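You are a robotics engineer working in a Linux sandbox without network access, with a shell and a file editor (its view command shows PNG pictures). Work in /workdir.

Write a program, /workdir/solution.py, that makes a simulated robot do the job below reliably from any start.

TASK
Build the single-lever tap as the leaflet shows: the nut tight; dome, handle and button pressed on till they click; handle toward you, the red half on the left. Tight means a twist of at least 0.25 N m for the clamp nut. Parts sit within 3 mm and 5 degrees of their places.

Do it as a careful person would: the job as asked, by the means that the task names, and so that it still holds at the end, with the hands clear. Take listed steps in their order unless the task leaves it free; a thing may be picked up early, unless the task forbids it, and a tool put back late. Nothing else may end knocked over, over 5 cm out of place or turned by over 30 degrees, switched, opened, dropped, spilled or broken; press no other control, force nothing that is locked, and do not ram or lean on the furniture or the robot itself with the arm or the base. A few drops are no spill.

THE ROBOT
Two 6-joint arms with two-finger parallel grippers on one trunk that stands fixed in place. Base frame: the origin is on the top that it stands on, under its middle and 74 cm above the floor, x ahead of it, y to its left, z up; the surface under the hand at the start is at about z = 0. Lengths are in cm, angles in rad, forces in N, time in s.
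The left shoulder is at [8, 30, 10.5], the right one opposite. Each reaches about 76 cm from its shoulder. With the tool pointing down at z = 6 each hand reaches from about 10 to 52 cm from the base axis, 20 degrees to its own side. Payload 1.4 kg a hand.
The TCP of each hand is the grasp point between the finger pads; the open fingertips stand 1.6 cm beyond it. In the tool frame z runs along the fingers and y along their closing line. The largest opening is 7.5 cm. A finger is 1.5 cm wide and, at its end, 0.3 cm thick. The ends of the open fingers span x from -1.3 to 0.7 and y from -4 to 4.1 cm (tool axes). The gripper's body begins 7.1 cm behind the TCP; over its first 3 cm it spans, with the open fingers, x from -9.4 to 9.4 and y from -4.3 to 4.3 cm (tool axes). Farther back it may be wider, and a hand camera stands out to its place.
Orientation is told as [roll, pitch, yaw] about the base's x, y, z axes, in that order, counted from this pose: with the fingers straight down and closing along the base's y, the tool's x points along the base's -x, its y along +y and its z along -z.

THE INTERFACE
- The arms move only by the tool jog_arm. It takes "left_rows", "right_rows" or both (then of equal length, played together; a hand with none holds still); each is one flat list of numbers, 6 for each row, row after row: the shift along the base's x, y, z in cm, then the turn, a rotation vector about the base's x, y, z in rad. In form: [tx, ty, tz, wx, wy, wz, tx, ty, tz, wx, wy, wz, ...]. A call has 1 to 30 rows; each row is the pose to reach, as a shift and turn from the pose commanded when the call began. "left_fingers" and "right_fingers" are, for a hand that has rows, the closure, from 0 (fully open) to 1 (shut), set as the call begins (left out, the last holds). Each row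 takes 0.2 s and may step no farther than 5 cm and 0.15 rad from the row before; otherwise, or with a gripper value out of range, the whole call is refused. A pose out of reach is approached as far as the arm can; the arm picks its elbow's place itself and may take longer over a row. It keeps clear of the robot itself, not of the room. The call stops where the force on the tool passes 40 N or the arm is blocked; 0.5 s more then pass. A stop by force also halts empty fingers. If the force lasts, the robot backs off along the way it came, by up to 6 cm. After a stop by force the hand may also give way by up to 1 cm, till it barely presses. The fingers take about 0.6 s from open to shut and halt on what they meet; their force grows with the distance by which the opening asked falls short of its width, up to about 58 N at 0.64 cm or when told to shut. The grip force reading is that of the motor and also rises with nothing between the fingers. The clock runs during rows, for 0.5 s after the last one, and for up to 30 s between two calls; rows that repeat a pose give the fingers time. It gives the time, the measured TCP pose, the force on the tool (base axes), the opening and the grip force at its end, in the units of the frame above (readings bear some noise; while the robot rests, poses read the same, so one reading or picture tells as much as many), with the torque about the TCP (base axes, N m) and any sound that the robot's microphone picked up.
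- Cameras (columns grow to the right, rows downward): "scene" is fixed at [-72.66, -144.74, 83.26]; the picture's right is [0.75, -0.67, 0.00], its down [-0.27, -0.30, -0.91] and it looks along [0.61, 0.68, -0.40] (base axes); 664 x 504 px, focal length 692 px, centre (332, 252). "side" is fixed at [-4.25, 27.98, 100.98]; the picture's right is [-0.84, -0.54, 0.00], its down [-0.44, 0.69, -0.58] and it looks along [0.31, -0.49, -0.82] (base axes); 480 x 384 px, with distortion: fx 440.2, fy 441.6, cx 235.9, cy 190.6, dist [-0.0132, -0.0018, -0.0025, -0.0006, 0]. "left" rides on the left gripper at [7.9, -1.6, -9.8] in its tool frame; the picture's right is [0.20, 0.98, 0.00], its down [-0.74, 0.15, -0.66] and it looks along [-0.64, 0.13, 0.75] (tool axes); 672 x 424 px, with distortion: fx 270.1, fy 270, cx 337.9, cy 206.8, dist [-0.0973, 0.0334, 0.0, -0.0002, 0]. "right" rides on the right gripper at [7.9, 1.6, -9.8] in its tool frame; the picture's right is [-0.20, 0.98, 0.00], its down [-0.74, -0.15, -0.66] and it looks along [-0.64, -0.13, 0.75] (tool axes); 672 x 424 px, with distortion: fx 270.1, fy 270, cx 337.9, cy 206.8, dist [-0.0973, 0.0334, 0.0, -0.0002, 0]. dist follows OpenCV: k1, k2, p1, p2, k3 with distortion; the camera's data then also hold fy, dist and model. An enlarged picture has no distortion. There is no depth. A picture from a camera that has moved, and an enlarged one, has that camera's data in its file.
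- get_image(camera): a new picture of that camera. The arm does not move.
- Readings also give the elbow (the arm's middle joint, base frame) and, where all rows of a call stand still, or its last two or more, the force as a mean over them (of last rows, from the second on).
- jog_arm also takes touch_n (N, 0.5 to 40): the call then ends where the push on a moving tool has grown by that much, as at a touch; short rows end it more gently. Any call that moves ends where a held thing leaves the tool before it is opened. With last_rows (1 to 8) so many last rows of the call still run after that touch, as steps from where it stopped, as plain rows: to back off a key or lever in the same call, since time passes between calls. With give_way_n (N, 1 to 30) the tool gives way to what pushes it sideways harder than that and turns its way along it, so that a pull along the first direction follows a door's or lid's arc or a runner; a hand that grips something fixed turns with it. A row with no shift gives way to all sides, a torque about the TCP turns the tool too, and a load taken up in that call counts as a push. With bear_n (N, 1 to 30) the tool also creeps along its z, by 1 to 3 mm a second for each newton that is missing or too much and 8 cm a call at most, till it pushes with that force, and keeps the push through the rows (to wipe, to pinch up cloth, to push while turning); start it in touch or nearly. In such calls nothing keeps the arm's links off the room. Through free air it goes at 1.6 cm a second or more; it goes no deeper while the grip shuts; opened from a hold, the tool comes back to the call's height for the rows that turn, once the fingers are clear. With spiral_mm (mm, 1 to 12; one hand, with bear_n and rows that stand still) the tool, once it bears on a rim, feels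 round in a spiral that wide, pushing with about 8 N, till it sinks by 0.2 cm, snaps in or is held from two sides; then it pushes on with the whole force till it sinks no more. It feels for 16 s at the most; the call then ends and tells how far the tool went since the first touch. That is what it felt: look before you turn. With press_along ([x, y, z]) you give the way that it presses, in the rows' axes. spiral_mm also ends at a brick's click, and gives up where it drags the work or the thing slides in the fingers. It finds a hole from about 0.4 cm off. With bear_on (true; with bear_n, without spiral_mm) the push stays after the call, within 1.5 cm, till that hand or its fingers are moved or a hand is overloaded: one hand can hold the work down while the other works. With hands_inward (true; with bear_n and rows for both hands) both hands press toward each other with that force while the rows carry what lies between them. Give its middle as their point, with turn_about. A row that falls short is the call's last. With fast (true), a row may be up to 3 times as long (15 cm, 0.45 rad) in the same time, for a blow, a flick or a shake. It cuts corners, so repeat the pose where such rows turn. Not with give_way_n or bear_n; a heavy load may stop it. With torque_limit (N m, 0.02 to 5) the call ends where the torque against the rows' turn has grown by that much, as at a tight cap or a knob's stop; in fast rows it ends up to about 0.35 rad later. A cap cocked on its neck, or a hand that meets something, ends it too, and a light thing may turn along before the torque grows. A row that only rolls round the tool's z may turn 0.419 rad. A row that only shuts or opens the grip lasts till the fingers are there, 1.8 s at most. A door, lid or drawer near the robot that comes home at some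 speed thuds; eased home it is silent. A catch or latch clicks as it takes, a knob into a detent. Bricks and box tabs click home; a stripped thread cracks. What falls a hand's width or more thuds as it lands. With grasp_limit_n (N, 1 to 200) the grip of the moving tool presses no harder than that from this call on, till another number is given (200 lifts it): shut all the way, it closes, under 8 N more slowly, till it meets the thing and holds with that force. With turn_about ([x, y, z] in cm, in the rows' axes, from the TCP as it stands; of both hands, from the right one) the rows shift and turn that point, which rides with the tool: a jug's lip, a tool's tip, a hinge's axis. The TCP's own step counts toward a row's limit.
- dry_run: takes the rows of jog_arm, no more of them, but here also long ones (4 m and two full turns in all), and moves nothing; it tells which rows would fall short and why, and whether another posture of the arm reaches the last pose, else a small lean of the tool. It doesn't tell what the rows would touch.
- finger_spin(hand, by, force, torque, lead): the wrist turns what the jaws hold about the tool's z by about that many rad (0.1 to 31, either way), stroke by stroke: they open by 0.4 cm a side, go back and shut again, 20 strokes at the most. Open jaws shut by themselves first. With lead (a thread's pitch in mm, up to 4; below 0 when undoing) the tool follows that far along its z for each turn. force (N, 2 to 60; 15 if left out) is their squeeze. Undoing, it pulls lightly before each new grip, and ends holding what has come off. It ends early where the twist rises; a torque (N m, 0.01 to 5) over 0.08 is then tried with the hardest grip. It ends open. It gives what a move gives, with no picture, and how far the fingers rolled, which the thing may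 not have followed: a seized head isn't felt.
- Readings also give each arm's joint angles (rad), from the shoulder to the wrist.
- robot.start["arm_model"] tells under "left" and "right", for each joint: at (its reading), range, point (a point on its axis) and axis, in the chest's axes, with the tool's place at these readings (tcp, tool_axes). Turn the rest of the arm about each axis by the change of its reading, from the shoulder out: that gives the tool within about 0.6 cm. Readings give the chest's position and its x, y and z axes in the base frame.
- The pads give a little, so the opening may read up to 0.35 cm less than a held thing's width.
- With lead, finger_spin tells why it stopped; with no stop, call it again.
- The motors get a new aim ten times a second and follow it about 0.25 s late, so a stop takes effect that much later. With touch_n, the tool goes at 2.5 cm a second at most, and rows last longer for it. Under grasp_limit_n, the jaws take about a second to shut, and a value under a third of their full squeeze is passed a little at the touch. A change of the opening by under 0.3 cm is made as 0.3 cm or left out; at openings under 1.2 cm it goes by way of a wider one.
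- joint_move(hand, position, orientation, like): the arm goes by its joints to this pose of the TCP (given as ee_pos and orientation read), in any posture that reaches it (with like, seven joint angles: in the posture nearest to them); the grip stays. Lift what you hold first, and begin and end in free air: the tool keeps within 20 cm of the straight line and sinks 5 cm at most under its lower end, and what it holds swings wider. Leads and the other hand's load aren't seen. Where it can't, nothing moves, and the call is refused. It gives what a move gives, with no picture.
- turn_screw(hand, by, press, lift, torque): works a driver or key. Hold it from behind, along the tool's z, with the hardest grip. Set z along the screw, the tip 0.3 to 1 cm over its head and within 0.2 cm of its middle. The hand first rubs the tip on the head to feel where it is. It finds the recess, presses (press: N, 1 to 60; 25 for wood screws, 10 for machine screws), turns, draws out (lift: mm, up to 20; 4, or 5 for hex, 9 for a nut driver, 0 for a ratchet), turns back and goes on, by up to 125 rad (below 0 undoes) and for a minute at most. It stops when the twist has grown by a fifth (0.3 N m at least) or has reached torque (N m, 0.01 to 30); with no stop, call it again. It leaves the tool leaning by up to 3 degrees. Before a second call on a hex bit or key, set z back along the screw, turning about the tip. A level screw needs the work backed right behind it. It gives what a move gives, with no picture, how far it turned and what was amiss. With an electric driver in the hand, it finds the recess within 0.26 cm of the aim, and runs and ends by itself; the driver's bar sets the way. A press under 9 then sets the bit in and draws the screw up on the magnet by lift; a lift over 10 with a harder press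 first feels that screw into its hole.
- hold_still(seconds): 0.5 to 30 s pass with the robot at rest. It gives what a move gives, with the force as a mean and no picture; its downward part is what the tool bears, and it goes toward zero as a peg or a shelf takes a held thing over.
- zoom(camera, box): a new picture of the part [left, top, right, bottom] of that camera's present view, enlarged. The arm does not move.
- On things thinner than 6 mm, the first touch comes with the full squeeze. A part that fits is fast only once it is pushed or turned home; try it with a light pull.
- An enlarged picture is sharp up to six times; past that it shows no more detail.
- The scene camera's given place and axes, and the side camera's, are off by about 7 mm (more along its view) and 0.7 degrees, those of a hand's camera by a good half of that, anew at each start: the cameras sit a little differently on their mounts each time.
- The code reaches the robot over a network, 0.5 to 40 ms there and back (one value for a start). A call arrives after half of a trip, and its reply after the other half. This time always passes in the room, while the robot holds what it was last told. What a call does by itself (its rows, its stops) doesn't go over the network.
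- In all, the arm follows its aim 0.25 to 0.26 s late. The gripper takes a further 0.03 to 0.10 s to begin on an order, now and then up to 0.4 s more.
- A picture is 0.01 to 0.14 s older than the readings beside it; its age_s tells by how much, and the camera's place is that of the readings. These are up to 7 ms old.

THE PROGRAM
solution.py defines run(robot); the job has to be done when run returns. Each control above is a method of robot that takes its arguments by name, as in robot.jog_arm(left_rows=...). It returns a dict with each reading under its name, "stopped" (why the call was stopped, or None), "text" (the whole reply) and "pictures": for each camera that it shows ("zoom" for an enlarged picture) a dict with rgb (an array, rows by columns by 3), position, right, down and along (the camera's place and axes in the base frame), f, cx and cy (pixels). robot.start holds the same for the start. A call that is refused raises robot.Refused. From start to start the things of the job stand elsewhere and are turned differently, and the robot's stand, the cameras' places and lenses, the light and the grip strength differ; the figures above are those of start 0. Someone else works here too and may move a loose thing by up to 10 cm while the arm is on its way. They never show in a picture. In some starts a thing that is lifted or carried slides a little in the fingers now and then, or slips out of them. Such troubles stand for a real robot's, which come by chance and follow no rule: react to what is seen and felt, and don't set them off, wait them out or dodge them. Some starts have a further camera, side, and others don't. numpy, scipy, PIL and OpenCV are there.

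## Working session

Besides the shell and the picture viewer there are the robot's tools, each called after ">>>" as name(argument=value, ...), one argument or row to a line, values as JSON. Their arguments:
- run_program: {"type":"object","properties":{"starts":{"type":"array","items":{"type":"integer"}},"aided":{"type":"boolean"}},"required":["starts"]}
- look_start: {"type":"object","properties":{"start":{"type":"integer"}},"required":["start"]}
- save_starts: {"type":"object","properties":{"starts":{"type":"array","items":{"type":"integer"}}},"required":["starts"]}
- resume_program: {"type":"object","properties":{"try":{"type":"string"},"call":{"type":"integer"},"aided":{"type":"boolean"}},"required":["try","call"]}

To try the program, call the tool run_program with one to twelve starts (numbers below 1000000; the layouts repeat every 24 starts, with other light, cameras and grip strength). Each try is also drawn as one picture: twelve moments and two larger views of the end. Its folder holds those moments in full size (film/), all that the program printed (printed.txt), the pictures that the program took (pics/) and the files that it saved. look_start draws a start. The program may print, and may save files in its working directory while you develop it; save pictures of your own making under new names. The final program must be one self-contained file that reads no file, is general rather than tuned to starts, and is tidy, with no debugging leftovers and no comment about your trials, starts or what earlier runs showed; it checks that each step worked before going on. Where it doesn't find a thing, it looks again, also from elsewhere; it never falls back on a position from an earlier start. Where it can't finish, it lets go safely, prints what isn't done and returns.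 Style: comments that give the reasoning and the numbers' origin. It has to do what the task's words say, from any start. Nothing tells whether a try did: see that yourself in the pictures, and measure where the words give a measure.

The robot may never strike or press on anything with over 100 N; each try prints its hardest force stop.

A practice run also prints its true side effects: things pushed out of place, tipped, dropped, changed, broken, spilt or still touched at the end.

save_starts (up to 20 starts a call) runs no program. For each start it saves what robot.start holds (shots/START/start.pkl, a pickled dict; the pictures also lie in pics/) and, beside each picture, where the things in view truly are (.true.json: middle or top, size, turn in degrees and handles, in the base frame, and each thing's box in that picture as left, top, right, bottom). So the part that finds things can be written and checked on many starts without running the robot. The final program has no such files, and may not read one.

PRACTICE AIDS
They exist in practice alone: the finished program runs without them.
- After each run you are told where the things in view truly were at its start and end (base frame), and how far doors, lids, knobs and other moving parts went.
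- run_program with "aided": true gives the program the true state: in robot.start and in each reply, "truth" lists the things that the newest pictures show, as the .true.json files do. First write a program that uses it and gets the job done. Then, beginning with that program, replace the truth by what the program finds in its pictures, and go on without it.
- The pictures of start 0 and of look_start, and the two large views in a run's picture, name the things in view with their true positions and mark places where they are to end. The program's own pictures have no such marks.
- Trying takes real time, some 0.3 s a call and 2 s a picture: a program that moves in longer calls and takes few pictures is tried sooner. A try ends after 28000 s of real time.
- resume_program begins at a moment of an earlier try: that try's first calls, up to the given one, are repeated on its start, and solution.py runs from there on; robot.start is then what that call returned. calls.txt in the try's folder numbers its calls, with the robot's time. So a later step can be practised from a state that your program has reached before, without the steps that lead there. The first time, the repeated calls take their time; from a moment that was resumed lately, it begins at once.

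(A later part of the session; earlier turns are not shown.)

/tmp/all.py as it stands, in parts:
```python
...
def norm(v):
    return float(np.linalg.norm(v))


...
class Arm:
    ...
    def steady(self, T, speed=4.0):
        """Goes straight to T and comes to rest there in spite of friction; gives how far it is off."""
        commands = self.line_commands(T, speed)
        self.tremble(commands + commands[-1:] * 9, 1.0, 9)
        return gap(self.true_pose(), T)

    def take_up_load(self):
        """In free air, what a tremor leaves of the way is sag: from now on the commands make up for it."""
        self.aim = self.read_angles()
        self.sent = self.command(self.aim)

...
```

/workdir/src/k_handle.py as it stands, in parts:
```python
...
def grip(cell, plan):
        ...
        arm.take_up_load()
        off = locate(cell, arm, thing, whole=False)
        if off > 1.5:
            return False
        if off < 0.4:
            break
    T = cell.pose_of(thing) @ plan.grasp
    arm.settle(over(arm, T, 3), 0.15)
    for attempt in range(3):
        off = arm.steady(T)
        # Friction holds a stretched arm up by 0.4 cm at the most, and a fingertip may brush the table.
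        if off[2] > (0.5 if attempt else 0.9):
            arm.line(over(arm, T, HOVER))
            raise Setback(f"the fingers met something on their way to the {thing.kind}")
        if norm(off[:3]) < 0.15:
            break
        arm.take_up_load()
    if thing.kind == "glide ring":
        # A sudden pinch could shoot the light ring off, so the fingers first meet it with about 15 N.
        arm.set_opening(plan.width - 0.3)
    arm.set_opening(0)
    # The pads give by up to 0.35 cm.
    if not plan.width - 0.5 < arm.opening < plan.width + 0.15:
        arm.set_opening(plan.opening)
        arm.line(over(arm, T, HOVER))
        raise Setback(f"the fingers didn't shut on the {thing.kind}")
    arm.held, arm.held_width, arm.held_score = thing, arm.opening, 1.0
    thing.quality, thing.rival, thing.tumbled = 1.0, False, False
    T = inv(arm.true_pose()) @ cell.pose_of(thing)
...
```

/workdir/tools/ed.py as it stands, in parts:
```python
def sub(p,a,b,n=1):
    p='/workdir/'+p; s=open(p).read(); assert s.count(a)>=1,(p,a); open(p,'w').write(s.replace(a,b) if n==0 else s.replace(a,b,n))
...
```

>>> run_program(
  starts=[4122,4026,5010,5034,5058,5082,5106,5130,5023,5047,5021,5028],
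  aided=true,
)

```text
start 4122: the program ran to its end; ended at 494 s after 256 calls; force stops 0; side effects: none; picture: runs/050_start4122/film.png
truly, at the start (base frame, cm): base ring middle [43.5, -16.3, 0.6], turned -155.0 degrees; glide ring middle [71.4, 8.9, 1.8], turned -81.0 degrees; tap spout middle [42.8, 5.3, 2.6], turned -66.0 degrees; glide ring middle [62.6, 7.5, 1.8], turned -81.0 degrees; tap cartridge middle [29.5, -5.0, 3.0], turned -20.0 degrees; clamp nut middle [33.9, -17.8, 1.3], turned 102.0 degrees; dome cover middle [23.7, 5.5, 1.8], turned -140.0 degrees; tap handle middle [22.9, -18.3, 1.7], turned 158.0 degrees; red and blue button middle [18.2, 16.0, 0.5], turned -83.0 degrees; single-lever tap leaflet middle [46.1, -36.1, 13.3], turned 180.0 degrees; ribbed board middle [67.0, 8.2, 0.8], turned -171.0 degrees; peg board middle [74.5, -14.0, 2.9], turned -180.0 degrees
truly, at the end (base frame, cm): base ring middle [44.5, -7.1, 2.3], turned -67.0 degrees; glide ring middle [44.5, -7.0, 8.3], turned -105.0 degrees; tap spout middle [44.4, 0.6, 7.7], turned -180.0 degrees; glide ring middle [44.5, -7.0, 3.1], turned -83.0 degrees; tap cartridge middle [29.5, -5.0, 3.0], turned -20.0 degrees; clamp nut middle [33.9, -17.8, 1.3], turned 102.0 degrees; dome cover middle [23.7, 5.5, 1.8], turned -140.0 degrees; tap handle middle [22.9, -18.3, 1.7], turned 158.0 degrees; red and blue button middle [18.2, 16.0, 0.5], turned -83.0 degrees; single-lever tap leaflet middle [46.1, -36.1, 13.3], turned 180.0 degrees
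Not done: the cartridge isn't fitted; the nut isn't fitted; the dome isn't fitted; the handle isn't fitted; the button isn't fitted.

start 4026: the program ran to its end; ended at 460 s after 228 calls; force stops 0; side effects: none; picture: runs/050_start4026/film.png
truly, at the start (base frame, cm): base ring middle [43.5, -16.3, 0.6], turned -155.0 degrees; glide ring middle [71.4, 8.9, 1.8], turned -81.0 degrees; tap spout middle [42.8, 5.3, 2.6], turned -66.0 degrees; glide ring middle [62.6, 7.5, 1.8], turned -81.0 degrees; tap cartridge middle [29.5, -5.0, 3.0], turned -20.0 degrees; clamp nut middle [33.9, -17.8, 1.3], turned 102.0 degrees; dome cover middle [23.7, 5.5, 1.8], turned -140.0 degrees; tap handle middle [22.9, -18.3, 1.7], turned 158.0 degrees; red and blue button middle [18.2, 16.0, 0.5], turned -83.0 degrees; single-lever tap leaflet middle [46.1, -36.1, 13.3], turned 180.0 degrees; ribbed board middle [67.0, 8.2, 0.8], turned -171.0 degrees; peg board middle [74.5, -14.0, 2.9], turned -180.0 degrees
truly, at the end (base frame, cm): base ring middle [44.5, -7.0, 2.3], turned 173.0 degrees; glide ring middle [44.5, -7.0, 8.4], turned -105.0 degrees; tap spout middle [44.4, 0.6, 7.7], turned -179.0 degrees; glide ring middle [44.5, -7.0, 3.1], turned -81.0 degrees; tap cartridge middle [29.5, -5.0, 3.0], turned -20.0 degrees; clamp nut middle [33.9, -17.8, 1.3], turned 102.0 degrees; dome cover middle [23.7, 5.5, 1.8], turned -140.0 degrees; tap handle middle [22.9, -18.3, 1.7], turned 158.0 degrees; red and blue button middle [18.2, 16.0, 0.5], turned -83.0 degrees; single-lever tap leaflet middle [46.1, -36.1, 13.3], turned 180.0 degrees
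Not done: the cartridge isn't fitted; the nut isn't fitted; the dome isn't fitted; the handle isn't fitted; the button isn't fitted.

start 5010: the program ran to its end; ended at 513 s after 272 calls; force stops 0; side effects: none; picture: runs/050_start5010/film.png
truly, at the start (base frame, cm): base ring middle [43.5, -16.3, 0.6], turned -155.0 degrees; glide ring middle [71.4, 8.9, 1.8], turned -81.0 degrees; tap spout middle [42.8, 5.3, 2.6], turned -66.0 degrees; glide ring middle [62.6, 7.5, 1.8], turned -81.0 degrees; tap cartridge middle [29.5, -5.0, 3.0], turned -20.0 degrees; clamp nut middle [33.9, -17.8, 1.3], turned 102.0 degrees; dome cover middle [23.7, 5.5, 1.8], turned -140.0 degrees; tap handle middle [22.9, -18.3, 1.7], turned 158.0 degrees; red and blue button middle [18.2, 16.0, 0.5], turned -83.0 degrees; single-lever tap leaflet middle [46.1, -36.1, 13.3], turned 180.0 degrees; ribbed board middle [67.0, 8.2, 0.8], turned -171.0 degrees; peg board middle [74.5, -14.0, 2.9], turned -180.0 degrees
truly, at the end (base frame, cm): base ring middle [44.5, -7.0, 2.3], turned -120.0 degrees; glide ring middle [44.5, -7.0, 8.3], turned -60.0 degrees; tap spout middle [44.5, 0.6, 7.7], turned -180.0 degrees; glide ring middle [44.4, -7.0, 3.1], turned -81.0 degrees; tap cartridge middle [29.5, -5.0, 3.0], turned -20.0 degrees; clamp nut middle [33.9, -17.8, 1.3], turned 102.0 degrees; dome cover middle [23.7, 5.5, 1.8], turned -140.0 degrees; tap handle middle [22.9, -18.3, 1.7], turned 158.0 degrees; red and blue button middle [18.2, 16.0, 0.5], turned -83.0 degrees; single-lever tap leaflet middle [46.1, -36.1, 13.3], turned 180.0 degrees
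base ring: the fingers didn't shut on the base ring
Not done: the cartridge isn't fitted; the nut isn't fitted; the dome isn't fitted; the handle isn't fitted; the button isn't fitted.

start 5034: the program ran to its end; ended at 500 s after 259 calls; force stops 0; side effects: none; picture: runs/050_start5034/film.png
truly, at the start (base frame, cm): base ring middle [43.5, -16.3, 0.6], turned -155.0 degrees; glide ring middle [71.4, 8.9, 1.8], turned -81.0 degrees; tap spout middle [42.8, 5.3, 2.6], turned -66.0 degrees; glide ring middle [62.6, 7.5, 1.8], turned -81.0 degrees; tap cartridge middle [29.5, -5.0, 3.0], turned -20.0 degrees; clamp nut middle [33.9, -17.8, 1.3], turned 102.0 degrees; dome cover middle [23.7, 5.5, 1.8], turned -140.0 degrees; tap handle middle [22.9, -18.3, 1.7], turned 158.0 degrees; red and blue button middle [18.2, 16.0, 0.5], turned -83.0 degrees; single-lever tap leaflet middle [46.1, -36.1, 13.3], turned 180.0 degrees; ribbed board middle [67.0, 8.2, 0.8], turned -171.0 degrees; peg board middle [74.5, -14.0, 2.9], turned -180.0 degrees
truly, at the end (base frame, cm): base ring middle [44.5, -7.0, 2.3], turned -68.0 degrees; glide ring middle [44.5, -7.0, 8.3], turned -105.0 degrees; tap spout middle [44.5, 0.6, 7.7], turned 180.0 degrees; glide ring middle [44.5, -7.0, 3.1], turned -51.0 degrees; tap cartridge middle [29.5, -5.0, 3.0], turned -20.0 degrees; clamp nut middle [33.9, -17.8, 1.3], turned 102.0 degrees; dome cover middle [23.7, 5.5, 1.8], turned -140.0 degrees; tap handle middle [22.9, -18.3, 1.7], turned 158.0 degrees; red and blue button middle [18.2, 16.0, 0.5], turned -83.0 degrees; single-lever tap leaflet middle [46.1, -36.1, 13.3], turned 180.0 degrees
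Not done: the cartridge isn't fitted; the nut isn't fitted; the dome isn't fitted; the handle isn't fitted; the button isn't fitted.

start 5058: the program ran to its end; ended at 499 s after 259 calls; force stops 0; side effects: none; picture: runs/050_start5058/film.png
truly, at the start (base frame, cm): base ring middle [43.5, -16.3, 0.6], turned -155.0 degrees; glide ring middle [71.4, 8.9, 1.8], turned -81.0 degrees; tap spout middle [42.8, 5.3, 2.6], turned -66.0 degrees; glide ring middle [62.6, 7.5, 1.8], turned -81.0 degrees; tap cartridge middle [29.5, -5.0, 3.0], turned -20.0 degrees; clamp nut middle [33.9, -17.8, 1.3], turned 102.0 degrees; dome cover middle [23.7, 5.5, 1.8], turned -140.0 degrees; tap handle middle [22.9, -18.3, 1.7], turned 158.0 degrees; red and blue button middle [18.2, 16.0, 0.5], turned -83.0 degrees; single-lever tap leaflet middle [46.1, -36.1, 13.3], turned 180.0 degrees; ribbed board middle [67.0, 8.2, 0.8], turned -171.0 degrees; peg board middle [74.5, -14.0, 2.9], turned -180.0 degrees
truly, at the end (base frame, cm): base ring middle [44.5, -7.0, 2.3], turned -67.0 degrees; glide ring middle [44.5, -7.0, 8.3], turned -120.0 degrees; tap spout middle [44.5, 0.6, 7.7], turned -180.0 degrees; glide ring middle [44.5, -7.1, 3.1], turned -83.0 degrees; tap cartridge middle [29.5, -5.0, 3.0], turned -20.0 degrees; clamp nut middle [33.9, -17.8, 1.3], turned 102.0 degrees; dome cover middle [23.7, 5.5, 1.8], turned -140.0 degrees; tap handle middle [22.9, -18.3, 1.7], turned 158.0 degrees; red and blue button middle [18.2, 16.0, 0.5], turned -83.0 degrees; single-lever tap leaflet middle [46.1, -36.1, 13.3], turned 180.0 degrees
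Not done: the cartridge isn't fitted; the nut isn't fitted; the dome isn't fitted; the handle isn't fitted; the button isn't fitted.

start 5082: the program ran to its end; ended at 500 s after 266 calls; force stops 0; side effects: none; picture: runs/050_start5082/film.png
truly, at the start (base frame, cm): base ring middle [43.5, -16.3, 0.6], turned -155.0 degrees; glide ring middle [71.4, 8.9, 1.8], turned -81.0 degrees; tap spout middle [42.8, 5.3, 2.6], turned -66.0 degrees; glide ring middle [62.6, 7.5, 1.8], turned -81.0 degrees; tap cartridge middle [29.5, -5.0, 3.0], turned -20.0 degrees; clamp nut middle [33.9, -17.8, 1.3], turned 102.0 degrees; dome cover middle [23.7, 5.5, 1.8], turned -140.0 degrees; tap handle middle [22.9, -18.3, 1.7], turned 158.0 degrees; red and blue button middle [18.2, 16.0, 0.5], turned -83.0 degrees; single-lever tap leaflet middle [46.1, -36.1, 13.3], turned 180.0 degrees; ribbed board middle [67.0, 8.2, 0.8], turned -171.0 degrees; peg board middle [74.5, -14.0, 2.9], turned -180.0 degrees
truly, at the end (base frame, cm): base ring middle [44.5, -7.0, 2.3], turned 157.0 degrees; glide ring middle [44.5, -7.0, 8.3], turned -106.0 degrees; tap spout middle [44.5, 0.6, 7.7], turned 180.0 degrees; glide ring middle [44.5, -7.0, 3.1], turned -82.0 degrees; tap cartridge middle [29.5, -5.0, 3.0], turned -20.0 degrees; clamp nut middle [33.9, -17.8, 1.3], turned 102.0 degrees; dome cover middle [23.7, 5.5, 1.8], turned -140.0 degrees; tap handle middle [22.9, -18.3, 1.7], turned 158.0 degrees; red and blue button middle [18.2, 16.0, 0.5], turned -83.0 degrees; single-lever tap leaflet middle [46.1, -36.1, 13.3], turned 180.0 degrees
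Not done: the cartridge isn't fitted; the nut isn't fitted; the dome isn't fitted; the handle isn't fitted; the button isn't fitted.

start 5106: the program ran to its end; ended at 528 s after 259 calls; force stops 0; side effects: none; picture: runs/050_start5106/film.png
truly, at the start (base frame, cm): base ring middle [43.5, -16.3, 0.6], turned -155.0 degrees; glide ring middle [71.4, 8.9, 1.8], turned -81.0 degrees; tap spout middle [42.8, 5.3, 2.6], turned -66.0 degrees; glide ring middle [62.6, 7.5, 1.8], turned -81.0 degrees; tap cartridge middle [29.5, -5.0, 3.0], turned -20.0 degrees; clamp nut middle [33.9, -17.8, 1.3], turned 102.0 degrees; dome cover middle [23.7, 5.5, 1.8], turned -140.0 degrees; tap handle middle [22.9, -18.3, 1.7], turned 158.0 degrees; red and blue button middle [18.2, 16.0, 0.5], turned -83.0 degrees; single-lever tap leaflet middle [46.1, -36.1, 13.3], turned 180.0 degrees; ribbed board middle [67.0, 8.2, 0.8], turned -171.0 degrees; peg board middle [74.5, -14.0, 2.9], turned -180.0 degrees
truly, at the end (base frame, cm): base ring middle [44.5, -7.0, 2.3], turned -67.0 degrees; glide ring middle [44.5, -7.0, 8.3], turned -75.0 degrees; tap spout middle [44.4, 0.6, 7.7], turned -179.0 degrees; glide ring middle [44.5, -7.0, 3.1], turned -82.0 degrees; tap cartridge middle [29.5, -5.0, 3.0], turned -20.0 degrees; clamp nut middle [33.9, -17.8, 1.3], turned 102.0 degrees; dome cover middle [23.7, 5.5, 1.8], turned -140.0 degrees; tap handle middle [22.9, -18.3, 1.7], turned 158.0 degrees; red and blue button middle [18.2, 16.0, 0.5], turned -83.0 degrees; single-lever tap leaflet middle [46.1, -36.1, 13.3], turned 180.0 degrees
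glide ring: stopped in row 3 (left hand): the held thing left the tool; the commanded pose is now the measured one
Not done: the cartridge isn't fitted; the nut isn't fitted; the dome isn't fitted; the handle isn't fitted; the button isn't fitted.

start 5130: the program ran to its end; ended at 503 s after 261 calls; force stops 0; side effects: none; picture: runs/050_start5130/film.png
truly, at the start (base frame, cm): base ring middle [43.5, -16.3, 0.6], turned -155.0 degrees; glide ring middle [71.4, 8.9, 1.8], turned -81.0 degrees; tap spout middle [42.8, 5.3, 2.6], turned -66.0 degrees; glide ring middle [62.6, 7.5, 1.8], turned -81.0 degrees; tap cartridge middle [29.5, -5.0, 3.0], turned -20.0 degrees; clamp nut middle [33.9, -17.8, 1.3], turned 102.0 degrees; dome cover middle [23.7, 5.5, 1.8], turned -140.0 degrees; tap handle middle [22.9, -18.3, 1.7], turned 158.0 degrees; red and blue button middle [18.2, 16.0, 0.5], turned -83.0 degrees; single-lever tap leaflet middle [46.1, -36.1, 13.3], turned 180.0 degrees; ribbed board middle [67.0, 8.2, 0.8], turned -171.0 degrees; peg board middle [74.5, -14.0, 2.9], turned -180.0 degrees
truly, at the end (base frame, cm): base ring middle [44.5, -7.0, 2.3], turned -67.0 degrees; glide ring middle [44.5, -7.0, 8.3], turned -105.0 degrees; tap spout middle [44.5, 0.6, 7.7], turned -180.0 degrees; glide ring middle [44.5, -7.0, 3.1], turned -82.0 degrees; tap cartridge middle [29.5, -5.0, 3.0], turned -20.0 degrees; clamp nut middle [33.9, -17.8, 1.3], turned 102.0 degrees; dome cover middle [23.7, 5.5, 1.8], turned -140.0 degrees; tap handle middle [22.9, -18.3, 1.7], turned 158.0 degrees; red and blue button middle [18.2, 16.0, 0.5], turned -83.0 degrees; single-lever tap leaflet middle [46.1, -36.1, 13.3], turned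 180.0 degrees
Not done: the cartridge isn't fitted; the nut isn't fitted; the dome isn't fitted; the handle isn't fitted; the button isn't fitted.

start 5023: the program ran to its end; ended at 345 s after 201 calls; force stops 0; side effects: none; picture: runs/050_start5023/film.png
truly, at the start (base frame, cm): base ring middle [2.3, -15.7, 0.6], turned -159.0 degrees; glide ring middle [11.8, -3.2, 1.8], turned 53.0 degrees; tap spout middle [23.8, -27.0, 2.6], turned -112.0 degrees; glide ring middle [19.1, -8.6, 1.8], turned 53.0 degrees; tap cartridge middle [50.5, -28.1, 3.0], turned -65.0 degrees; clamp nut middle [39.9, -43.7, 1.3], turned -60.0 degrees; dome cover middle [66.8, -51.8, 1.8], turned -165.0 degrees; tap handle middle [46.2, -58.3, 1.7], turned -59.0 degrees; red and blue button middle [42.0, -32.4, 0.5], turned 75.0 degrees; single-lever tap leaflet middle [55.9, -10.9, 13.3], turned -39.0 degrees; peg board middle [20.8, 6.0, 2.9], turned -45.0 degrees; ribbed board middle [15.5, -5.9, 0.8], turned -37.0 degrees
truly, at the end (base frame, cm): base ring middle [37.1, -20.2, 2.3], turned -122.0 degrees; glide ring middle [37.1, -20.1, 8.4], turned 127.0 degrees; tap spout middle [31.7, -25.5, 7.7], turned -46.0 degrees; glide ring middle [37.2, -20.2, 3.1], turned 8.0 degrees; tap cartridge middle [50.5, -28.1, 3.0], turned -65.0 degrees; clamp nut middle [39.9, -43.7, 1.3], turned -60.0 degrees; dome cover middle [66.8, -51.8, 1.8], turned -165.0 degrees; tap handle middle [46.2, -58.3, 1.7], turned -59.0 degrees; red and blue button middle [42.0, -32.4, 0.5], turned 75.0 degrees; peg board middle [20.8, 6.0, 2.9], turned -45.0 degrees; ribbed board middle [15.5, -5.9, 0.8], turned -37.0 degrees
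base ring: the base ring isn't where it was
Not done: the cartridge isn't fitted; the nut isn't fitted; the dome isn't fitted; the handle isn't fitted; the button isn't fitted.

start 5047: the program ran to its end; ended at 403 s after 247 calls; force stops 0; side effects: none; picture: runs/050_start5047/film.png
truly, at the start (base frame, cm): base ring middle [2.3, -15.7, 0.6], turned -159.0 degrees; glide ring middle [11.8, -3.2, 1.8], turned 53.0 degrees; tap spout middle [23.8, -27.0, 2.6], turned -112.0 degrees; glide ring middle [19.1, -8.6, 1.8], turned 53.0 degrees; tap cartridge middle [50.5, -28.1, 3.0], turned -65.0 degrees; clamp nut middle [39.9, -43.7, 1.3], turned -60.0 degrees; dome cover middle [66.8, -51.8, 1.8], turned -165.0 degrees; tap handle middle [46.2, -58.3, 1.7], turned -59.0 degrees; red and blue button middle [42.0, -32.4, 0.5], turned 75.0 degrees; single-lever tap leaflet middle [55.9, -10.9, 13.3], turned -39.0 degrees; peg board middle [20.8, 6.0, 2.9], turned -45.0 degrees; ribbed board middle [15.5, -5.9, 0.8], turned -37.0 degrees
truly, at the end (base frame, cm): base ring middle [37.1, -20.2, 2.3], turned -172.0 degrees; glide ring middle [37.2, -20.2, 8.3], turned -60.0 degrees; tap spout middle [31.7, -25.6, 7.7], turned -45.0 degrees; glide ring middle [37.1, -20.1, 3.1], turned 9.0 degrees; tap cartridge middle [50.5, -28.1, 3.0], turned -65.0 degrees; clamp nut middle [39.9, -43.7, 1.3], turned -60.0 degrees; dome cover middle [66.8, -51.8, 1.8], turned -165.0 degrees; tap handle middle [46.2, -58.3, 1.7], turned -59.0 degrees; red and blue button middle [42.0, -32.4, 0.5], turned 75.0 degrees; peg board middle [20.8, 6.0, 2.9], turned -45.0 degrees; ribbed board middle [15.5, -5.9, 0.8], turned -37.0 degrees
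base ring: the base ring isn't where it was
Not done: the cartridge isn't fitted; the nut isn't fitted; the dome isn't fitted; the handle isn't fitted; the button isn't fitted.

start 5021: the program ran to its end; ended at 478 s after 248 calls; force stops 0; side effects: none; picture: runs/050_start5021/film.png
truly, at the start (base frame, cm): base ring middle [25.4, -7.8, 0.6], turned -132.0 degrees; glide ring middle [18.1, 22.8, 1.8], turned -8.0 degrees; tap spout middle [55.9, 37.5, 2.0], turned 167.0 degrees; glide ring middle [16.8, 13.9, 1.8], turned -8.0 degrees; tap cartridge middle [37.3, -36.0, 3.0], turned 142.0 degrees; clamp nut middle [32.6, -22.1, 1.3], turned -57.0 degrees; dome cover middle [44.7, -20.9, 1.8], turned -33.0 degrees; tap handle middle [48.5, 5.2, 1.7], turned -58.0 degrees; red and blue button middle [31.3, -15.9, 0.5], turned -98.0 degrees; peg board middle [50.2, 25.4, 2.9], turned -90.0 degrees; ribbed board middle [17.5, 18.4, 0.8], turned -98.0 degrees; single-lever tap leaflet middle [66.4, -7.6, 13.3], turned -91.0 degrees
truly, at the end (base frame, cm): base ring middle [37.0, -5.5, 2.3], turned -128.0 degrees; glide ring middle [36.9, -5.5, 8.4], turned -114.0 degrees; tap spout middle [29.4, -5.4, 7.7], turned -91.0 degrees; glide ring middle [37.1, -5.5, 3.1], turned -38.0 degrees; tap cartridge middle [37.3, -36.0, 3.0], turned 142.0 degrees; clamp nut middle [32.6, -22.1, 1.3], turned -57.0 degrees; dome cover middle [44.7, -20.9, 1.8], turned -33.0 degrees; tap handle middle [48.5, 5.2, 1.7], turned -58.0 degrees; red and blue button middle [31.3, -15.9, 0.5], turned -98.0 degrees; ribbed board middle [17.4, 18.3, 0.8], turned -99.0 degrees
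Not done: the cartridge isn't fitted; the nut isn't fitted; the dome isn't fitted; the handle isn't fitted; the button isn't fitted.

start 5028: the program ran to its end; ended at 313 s after 183 calls; force stops 0; side effects: none; picture: runs/050_start5028/film.png
truly, at the start (base frame, cm): base ring middle [38.6, 9.8, 0.6], turned 22.0 degrees; glide ring middle [56.9, 45.9, 1.8], turned -54.0 degrees; tap spout middle [33.5, 27.9, 2.2], turned 151.0 degrees; glide ring middle [49.6, 40.5, 1.8], turned -54.0 degrees; tap cartridge middle [46.7, 11.5, 3.0], turned -134.0 degrees; clamp nut middle [22.8, -1.8, 1.3], turned -147.0 degrees; dome cover middle [9.9, -7.2, 1.8], turned -45.0 degrees; tap handle middle [16.4, 15.4, 1.7], turned -69.0 degrees; red and blue button middle [11.6, 3.0, 0.5], turned 157.0 degrees; ribbed board middle [53.2, 43.2, 0.8], turned -144.0 degrees; peg board middle [62.6, 35.7, 2.9], turned -135.0 degrees; single-lever tap leaflet middle [64.1, 5.6, 13.3], turned -135.0 degrees
truly, at the end (base frame, cm): base ring middle [36.4, 19.5, 2.3], turned 38.0 degrees; glide ring middle [36.4, 19.5, 8.3], turned -55.0 degrees; tap spout middle [31.0, 24.8, 7.7], turned -135.0 degrees; glide ring middle [36.5, 19.4, 3.1], turned -39.0 degrees; tap cartridge middle [46.7, 11.5, 3.0], turned -134.0 degrees; clamp nut middle [22.8, -1.8, 1.3], turned -147.0 degrees; dome cover middle [9.9, -7.2, 1.8], turned -45.0 degrees; tap handle middle [16.4, 15.4, 1.7], turned -69.0 degrees; red and blue button middle [11.6, 3.0, 0.5], turned 157.0 degrees; ribbed board middle [53.2, 43.2, 0.8], turned -144.0 degrees
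spout: the spout isn't where it was
Not done: the cartridge isn't fitted; the nut isn't fitted; the dome isn't fitted; the handle isn't fitted; the button isn't fitted.
```

```bash
cd /workdir; for s in 4122 4026 5010 5034 5058 5082 5106 5130; do echo "#### $s"; awk '/CHECKPOINT p4/{f=1} f' runs/050_start$s/out.txt | grep -E "GRIP|gripped|SETBACK|place" | cut -c1-150; done; echo; awk '/CHECKPOINT p4/{f=1} f' runs/050_start5106/out.txt | grep -vE "44.5, -7.0, 3.1" | sed -n 12,50p | cut -c1-170; grep -B14 -A8 SETBACK runs/050_start5010/out.txt | cut -c1-170
```

```text
#### 4122
[203 374s] GRIP glide ring left cost 15.5 VIA lean 0.95 open 7.3 at [71.6   8.68] target 
[214 403s] gripped True 5.21 51.0 [ 0.28  1.11  0.76  0.29  1.4  -0.16] [ 0.05 -0.03  0.1  -0.16 -0.32 -0.  ]
[216 407s] place [39.96 14.02  0.55] tilt 0.20 yaw 0.00 tool lean 0.77
[228 437s] GRIP glide ring left cost 3.6 final lean 0.60 open 7.3 at [41.02 13.48] target [ 0.    0.    8.14 -1.83]
[238 460s] gripped True 5.18 48.2 [ 0.44  0.15  2.18  0.18  1.51 -0.13] [ 0.05 -0.03  0.1   0.08 -0.1  -0.2 ]
#### 4026
[167 326s] GRIP glide ring left cost 14.8 VIA lean 0.91 open 7.3 at [71.59  8.77] target 
[178 355s] gripped True 5.37 50.6 [ 0.29  1.14  0.68  0.37  1.41 -0.16] [-0.01  0.01 -0.21 -0.13 -0.3  -0.2 ]
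[180 359s] place [31.98  2.01  0.28] tilt 0.10 yaw 0.00 tool lean 0.83
[195 401s] GRIP glide ring right cost 3.3 final lean 0.36 open 7.3 at [32.32  1.42] target [ 0.    0.    8.14 -2.09]
[204 421s] gripped True 5.37 50.8 [ 0.88  0.38  1.79  0.55  1.5  -0.12] [-0.02 -0.04  0.06  0.06  0.02  0.05]
#### 5010
[219 395s] GRIP glide ring left cost 15.5 VIA lean 0.91 open 7.3 at [71.53  8.73] target 
[228 418s] gripped True 5.35 51.1 [ 0.29  1.16  0.63  0.4   1.42 -0.15] [ 0.14 -0.08  0.08 -0.21 -0.64 -0.09]
[230 422s] place [35.98  8.01  0.28] tilt 0.10 yaw 0.00 tool lean 0.83
[243 459s] GRIP glide ring right cost 3.5 final lean 0.48 open 7.3 at [36.77  7.52] target [ 0.    0.    8.14 -1.05]
[253 482s] gripped True 5.18 49.1 [0.97 0.66 1.36 0.76 1.93 0.89] [-0.05  0.    0.05 -0.14  0.    0.14]
#### 5034
[205 379s] GRIP glide ring left cost 15.0 VIA lean 0.91 open 7.3 at [71.61  8.93] target 
[216 410s] gripped True 5.17 48.2 [ 0.29  1.18  0.58  0.43  1.42 -0.16] [ 0.3  -0.17  0.26 -0.24 -0.43 -0.01]
[218 413s] place [39.98 14.01  0.28] tilt 0.10 yaw 0.00 tool lean 0.83
[230 444s] GRIP glide ring left cost 3.6 final lean 0.60 open 7.3 at [40.83 13.67] target [ 0.    0.    8.14 -1.83]
[237 460s] gripped True 5.17 51.0 [ 0.44  0.14  2.19  0.18  1.53 -0.1 ] [ 0.1  -0.06  0.1  -0.14 -0.15  0.4 ]
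#### 5058
[207 381s] GRIP glide ring left cost 15.1 VIA lean 0.95 open 7.3 at [71.62  8.84] target 
[217 408s] gripped True 5.2 50.9 [ 0.29  1.11  0.75  0.29  1.42 -0.14] [ 0.2  -0.11  0.16 -0.31 -0.67  0.16]
[219 412s] place [31.98  2.01  0.28] tilt 0.10 yaw 0.00 tool lean 0.86
[233 451s] GRIP glide ring right cost 3.3 final lean 0.36 open 7.3 at [32.66  1.19] target [ 0.    0.    8.14 -2.09]
[240 467s] gripped True 5.18 50.3 [ 0.87  0.38  1.79  0.55  1.49 -0.16] [ 0.01  0.02  0.11  0.04 -0.14  0.22]
#### 5082
[176 328s] GRIP glide ring left cost 15.7 VIA lean 0.95 open 7.3 at [71.46  8.58] target 
[190 357s] gripped True 5.29 50.5 [ 0.29  1.12  0.73  0.31  1.4  -0.17] [ 0.3  -0.18  0.15 -0.21 -0.74 -0.15]
[192 361s] place [39.98 14.01  0.28] tilt 0.10 yaw 0.00 tool lean 0.86
[204 391s] GRIP glide ring left cost 3.6 final lean 0.60 open 7.3 at [40.27 13.91] target [ 0.    0.    8.14 -1.83]
[212 410s] gripped True 5.2 48.0 [ 0.44  0.12  2.21  0.18  1.53 -0.09] [-0.01  0.01  0.11 -0.31  0.02 -0.  ]
#### 5106
[196 358s] GRIP glide ring left cost 15.3 VIA lean 0.91 open 7.3 at [71.49  8.67] target 
[204 380s] SETBACK stopped in row 3 (left hand): the held thing left the tool; the commanded pose is now the measured one
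[207 410s] GRIP glide ring left cost 19.4 VIA lean 0.91 open 7.3 at [71.6   8.66] target 
[217 437s] gripped True 5.19 48.5 [ 0.29  1.16  0.63  0.4   1.43 -0.15] [ 0.18 -0.11  0.2  -0.11 -0.64  0.  ]
[219 441s] place [35.99  8.02  0.28] tilt 0.10 yaw -0.52 tool lean 0.83
[233 480s] GRIP glide ring right cost 3.7 final lean 0.48 open 7.3 at [36.37  7.9 ] target [-0.    0.    8.14 -1.31]
[241 497s] gripped True 5.37 50.5 [1.   0.75 1.2  0.97 2.01 1.22] [ 0.01  0.    0.08  0.   -0.32  0.  ]
#### 5130
[214 395s] GRIP glide ring left cost 15.4 VIA lean 0.95 open 7.3 at [71.57  8.68] target 
[224 422s] gripped True 5.37 50.7 [ 0.28  1.11  0.75  0.3   1.36 -0.19] [ 0.12 -0.07  0.27 -0.01 -0.28  0.02]
[226 425s] place [39.96 14.02  0.55] tilt 0.20 yaw 0.00 tool lean 0.76
[238 456s] GRIP glide ring left cost 3.6 final lean 0.60 open 7.3 at [40.45 13.86] target [ 0.    0.    8.14 -1.83]
[245 472s] gripped True 5.19 51.0 [ 0.45  0.12  2.22  0.16  1.57 -0.04] [ 0.05 -0.03  0.1  -0.2  -0.22 -0.13]

[196 358s] GRIP glide ring left cost 15.3 VIA lean 0.91 open 7.3 at [71.49  8.67] target 
[198 367s]   steady [-0.32  0.06 -0.45 -0.08  1.05 -0.5 ]
[199 367s]    fit glide ring score 0.76 n 576 surprise 0 [ 0.08 -0.02  0.01 -0.04 -0.07  0.69] LOCATE o104
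[199 367s] located glide ring off 0.07 [71.56  8.65  1.6 ]
[199 367s]    TRUE glide ring [71.4, 8.9, 1.8] yaw -81.0 tilt 0 [1.6, 2.0]
[200 370s]   steady [-0.01  0.15  0.01  0.07 -0.08  0.15]
[201 373s]   steady [ 0.08  0.19 -0.19  0.02  0.03  0.24]
[202 376s]   steady [-0.08 -0.08 -0.16  0.14  0.36 -0.08]
[203 378s]   steady [ 0.07  0.2   0.42 -0.   -0.44  0.04]
[204 380s]   TEXT jog_arm stopped in row 3 (left hand): the held thing left the tool; the commanded pose is now the measured one
[204 380s] SETBACK stopped in row 3 (left hand): the held thing left the tool; the commanded pose is now the measured one
[204 380s] plan glide ring left cost 18.7 VIA lean 0.91 open 7.3 at [71.56  8.65] target 
[204 380s] plan glide ring left cost 18.5 VIA lean 0.91 open 7.3 at [71.56  8.65] target 
[205 410s] view glide ring left [61.1  14.24  9.95] lean 0.59
[206 410s] SCAN left [ 0.26  0.9   0.68  0.96  1.39 -0.33] missing [] o105
[207 410s]    fit glide ring score 0.91 n 556 surprise 0 [ 0.05  0.01 -0.    0.01 -0.13  1.03] LOCATE o106
[207 410s] located glide ring off 0.07 [71.6   8.66  1.6 ]
[207 410s]    TRUE glide ring [71.5, 8.9, 1.8] yaw -88.0 tilt 0 [1.6, 2.0]
[207 410s] plan glide ring left cost 19.4 VIA lean 0.91 open 7.3 at [71.6   8.66] target 
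[207 410s] GRIP glide ring left cost 19.4 VIA lean 0.91 open 7.3 at [71.6   8.66] target 
[209 419s]   steady [-0.12 -0.18 -0.36 -0.03  0.36 -0.21]
[210 419s]    fit glide ring score 0.73 n 578 surprise 1 [ 0.   -0.03  0.07 -0.08 -0.08 -0.71] LOCATE o107
[210 419s] located glide ring off 0.05 [71.59  8.64  1.61]
[210 419s]    TRUE glide ring [71.5, 8.9, 1.8] yaw -88.0 tilt 0 [1.6, 2.0]
[211 422s]   steady [ 0.08  0.21  0.24 -0.05 -0.32  0.22]
[212 425s]   steady [ 0.01  0.03  0.08  0.06  0.   -0.1 ]
[213 428s]   steady [-0.05 -0.   -0.43  0.21  0.11 -0.07]
[214 431s]   steady [ 0.02 -0.03  0.42 -0.13 -0.01  0.13]
[215 434s]   steady [ 0.11 -0.03  0.4   0.02 -0.45 -0.11]
[217 437s] gripped True 5.19 48.5 [ 0.29  1.16  0.63  0.4   1.43 -0.15] [ 0.18 -0.11  0.2  -0.11 -0.64  0.  ]
[218 441s]   steady [ 0.02  0.12  0.12 -0.12  0.05  0.22]
[219 441s]    fit glide ring score 0.72 n 400 surprise 0 [-0.03  0.   -0.    0.13  0.55  0.07]  o108
[219 441s]    fit glide ring score 0.73 n 395 surprise 0 [-0.03  0.01 -0.    0.13  0.56  0.3 ]  o109
[219 441s]    TRUE glide ring [70.2, 9.4, 6.9] yaw -88.0 tilt 0 [6.7, 7.1]
[219 441s] PUT_DOWN glide ring
[219 441s] place [35.99  8.02  0.28] tilt 0.10 yaw -0.52 tool lean 0.83
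[221 450s]    fit glide ring score 0.78 n 401 surprise 0 [-0.01  0.   -0.    0.37  0.44  0.04]  o110
[221 450s]    TRUE glide ring [35.6, 7.8, 5.3] yaw -120.0 tilt 5 [4.8, 5.8]
[222 453s]   steady [-0.09 -0.08 -0.29  0.19  0.08  0.04]
[67 66s]    offers peg board ['0.54/0.64 off 0']
[68 66s]    fit peg board score 0.93 n 114 surprise 0 [-0.36 -0.16 -0.01 -0.03  0.05 -0.54] col 0.65 share 0.48 EX q 0.54 range 45 off 0.1 yaw 0 o50
[68 66s] SCAN right [ 0.29  0.13  1.57  1.06  1.43 -0.35] missing ['peg board', 'ribbed board', 'glide ring'] o51
[69 66s]    fit base ring score 0.86 n 843 surprise 1 [-0.13 -0.03 -0.07  0.16  0.01 -1.69] LOCATE o52
[69 66s] located base ring off 0.14 [ 43.31 -16.37  -0.01]
[69 66s]    TRUE base ring [43.5, -16.3, 0.6] yaw -155.0 tilt 0 [0.0, 1.1]
[69 66s] plan base ring right cost 1.4 final lean 0.48 open 7.5 at [ 43.31 -16.37] target [ 0.    0.    1.8  -1.83]
[69 66s] GRIP base ring right cost 1.4 final lean 0.48 open 7.5 at [ 43.31 -16.37] target [ 0.    0.    1.8  -1.83]
[71 72s]   steady [-0.01 -0.02 -0.11  0.07  0.15 -0.08]
[72 72s]    fit base ring score 0.71 n 722 surprise 0 [ 0.16 -0.03 -0.04  0.16 -0.12 -0.3 ] LOCATE o53
[72 72s] located base ring off 0.15 [ 43.45 -16.41  -0.  ]
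[72 72s]    TRUE base ring [43.5, -16.3, 0.6] yaw -155.0 tilt 0 [0.0, 1.1]
[73 75s]   steady [-0.07  0.03  0.03  0.06 -0.23  0.04]
[74 79s]   steady [-0.03 -0.04  0.06 -0.14 -0.06 -0.07]
[77 84s] SETBACK the fingers didn't shut on the base ring
[77 84s] plan base ring right cost 2.7 final lean 0.36 open 7.5 at [ 43.45 -16.41] target [-0.   0.   1.8  0. ]
[78 89s] view base ring right [ 43.79 -13.52  14.19] lean 0.15
[79 89s]    offers glide ring ['0.50/0.69 off 28']
[80 89s]    fit glide ring score 0.47 n 692 surprise 0 [-0.12 -0.05  0.02 -0.02 -0.02 -0.09] col 0.66 share 0.80 EX q 0.42 range 28 off 28.0 yaw 170 o54
[80 89s]    offers base ring ['0.81/0.78 off 8']
[81 89s]    fit base ring score 0.82 n 680 surprise 0 [ 0.01 -0.02  0.01 -0.01 -0.03 -2.12] col 0.78 share 0.81 EX q 0.81 range 28 off 7.8 yaw -118 o55
[81 89s] SCAN right [0.25 0.44 1.24 1.38 1.4  1.68] missing ['peg board', 'ribbed board', 'glide ring'] o56
[81 89s] plan base ring right cost 2.4 final lean 0.60 open 7.5 at [ 51.15 -17.88] target [ 0.    0.    1.8  -1.05]
```

```bash
cd /workdir; python - <<'E'
import sys
sys.path.insert(0,'tools')
from ed import *
sub('src/k_handle.py','''    for attempt in range(3):
        off = arm.steady(T)
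''','''    for attempt in range(5):
        off = arm.steady(T)
''')
sub('src/k_handle.py','''        if norm(off[:3]) < 0.15:
            break
        arm.take_up_load()
''','''        if norm(off[:3]) < 0.15:
            break
        arm.take_up_load()
        # A little too low does no harm, but from too high the pads would slip off a ring.
        if attempt >= 2 and off[2] < 0.2:
            break
''')
E
python tools/build.py; cat src/*.py > /tmp/all.py; python tools/lint.py /tmp/all.py; wc solution.py; sed -n 1,40p solution.py; cat src/z_run.py; grep -nE "open\(|pickle|truth|say\(|os\.|START" solution.py; cp solution.py /tmp/final_c19a.py
```

```text
undefined set()
unused {'_'}
attrs never read set()
long []
  2940  20108 148951 solution.py
"""Builds the single-lever tap in the leaflet's order: base ring, glide ring, spout, glide ring,
cartridge, clamp nut, dome, handle, button.

The fits have about 1 mm of play, but the arms' readings are off by some millimetres and degrees. So all
is measured with the hands' cameras, by fitting the edges of a thing's mesh to a picture, and each fit
also tells a filter more about the arms' errors. A held part is led onto the tap by pictures that show both.

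A step is done when its part is seen to sit home, and the nut has been felt tight or the click heard.
A part that was moved, or has slipped from the fingers, is searched for and taken anew.

Lengths are in cm, angles in rad, forces in N. A pose is a 4 x 4 matrix, in base axes unless told otherwise.
"""
import functools
import itertools
import math

import cv2
import numpy as np
from scipy.spatial import cKDTree
from scipy.spatial.transform import Rotation

UP = np.array([0.0, 0.0, 1.0])
# Tool axes with the fingers straight down, as the robot's description gives them.
TOOL_DOWN = np.diag([-1.0, 1.0, -1.0])


# ---------------------------------------------------------------- rigid poses
def rot(v):
    return Rotation.from_rotvec(v).as_matrix()


def rotvec(R):
    return Rotation.from_matrix(R).as_rotvec()


def pose(R=None, p=(0, 0, 0)):
    T = np.eye(4)
    if R is not None:
        T[:3, :3] = R
    T[:3, 3] = p
def build(cell):
    """Does the job; gives what isn't done."""
    wake_up(cell)
    survey(cell, cell.things, 12)
    if not cell.tap_found or not cell.leaflet.sure:
        return ["the tap's body or the leaflet, which tells its front, wasn't found; nothing is built"]
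    cell.disturbed = True
    spout = cell.step_for("spout")
    for number, step in enumerate(cell.steps):
        if step.kind == "handle":
            # Later the lever is in the way of a hand that swivels the spout.
            persist(cell, spout, straighten)
        if not persist(cell, step, advance):
            return [f"the {later.kind} isn't fitted" for later in cell.steps[number:]]
    persist(cell, spout, straighten)
    # What has clicked is fast, and isn't forced round.
    return [f"the {step.kind} sits askew" for step in cell.steps
            if step.part.keyed and abs(yaw_of(cell.stack[step.thing])) > math.radians(5)]


def withdraw(cell):
    """Puts down whatever is still held, and takes both hands away from the work."""
    for _ in range(3):
        try:
            recover(cell)
            for arm in cell.arms:
                park(arm)
            return
        except Setback as setback:
            print(f"withdrawing: {setback}")


def run(robot):
    cell = Cell(robot)
    try:
        undone = build(cell)
    except Setback as setback:
        undone = [f"the work couldn't begin: {setback}"]
    withdraw(cell)
    print("Not done: " + "; ".join(undone) + "." if undone else "The tap is built.")
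```

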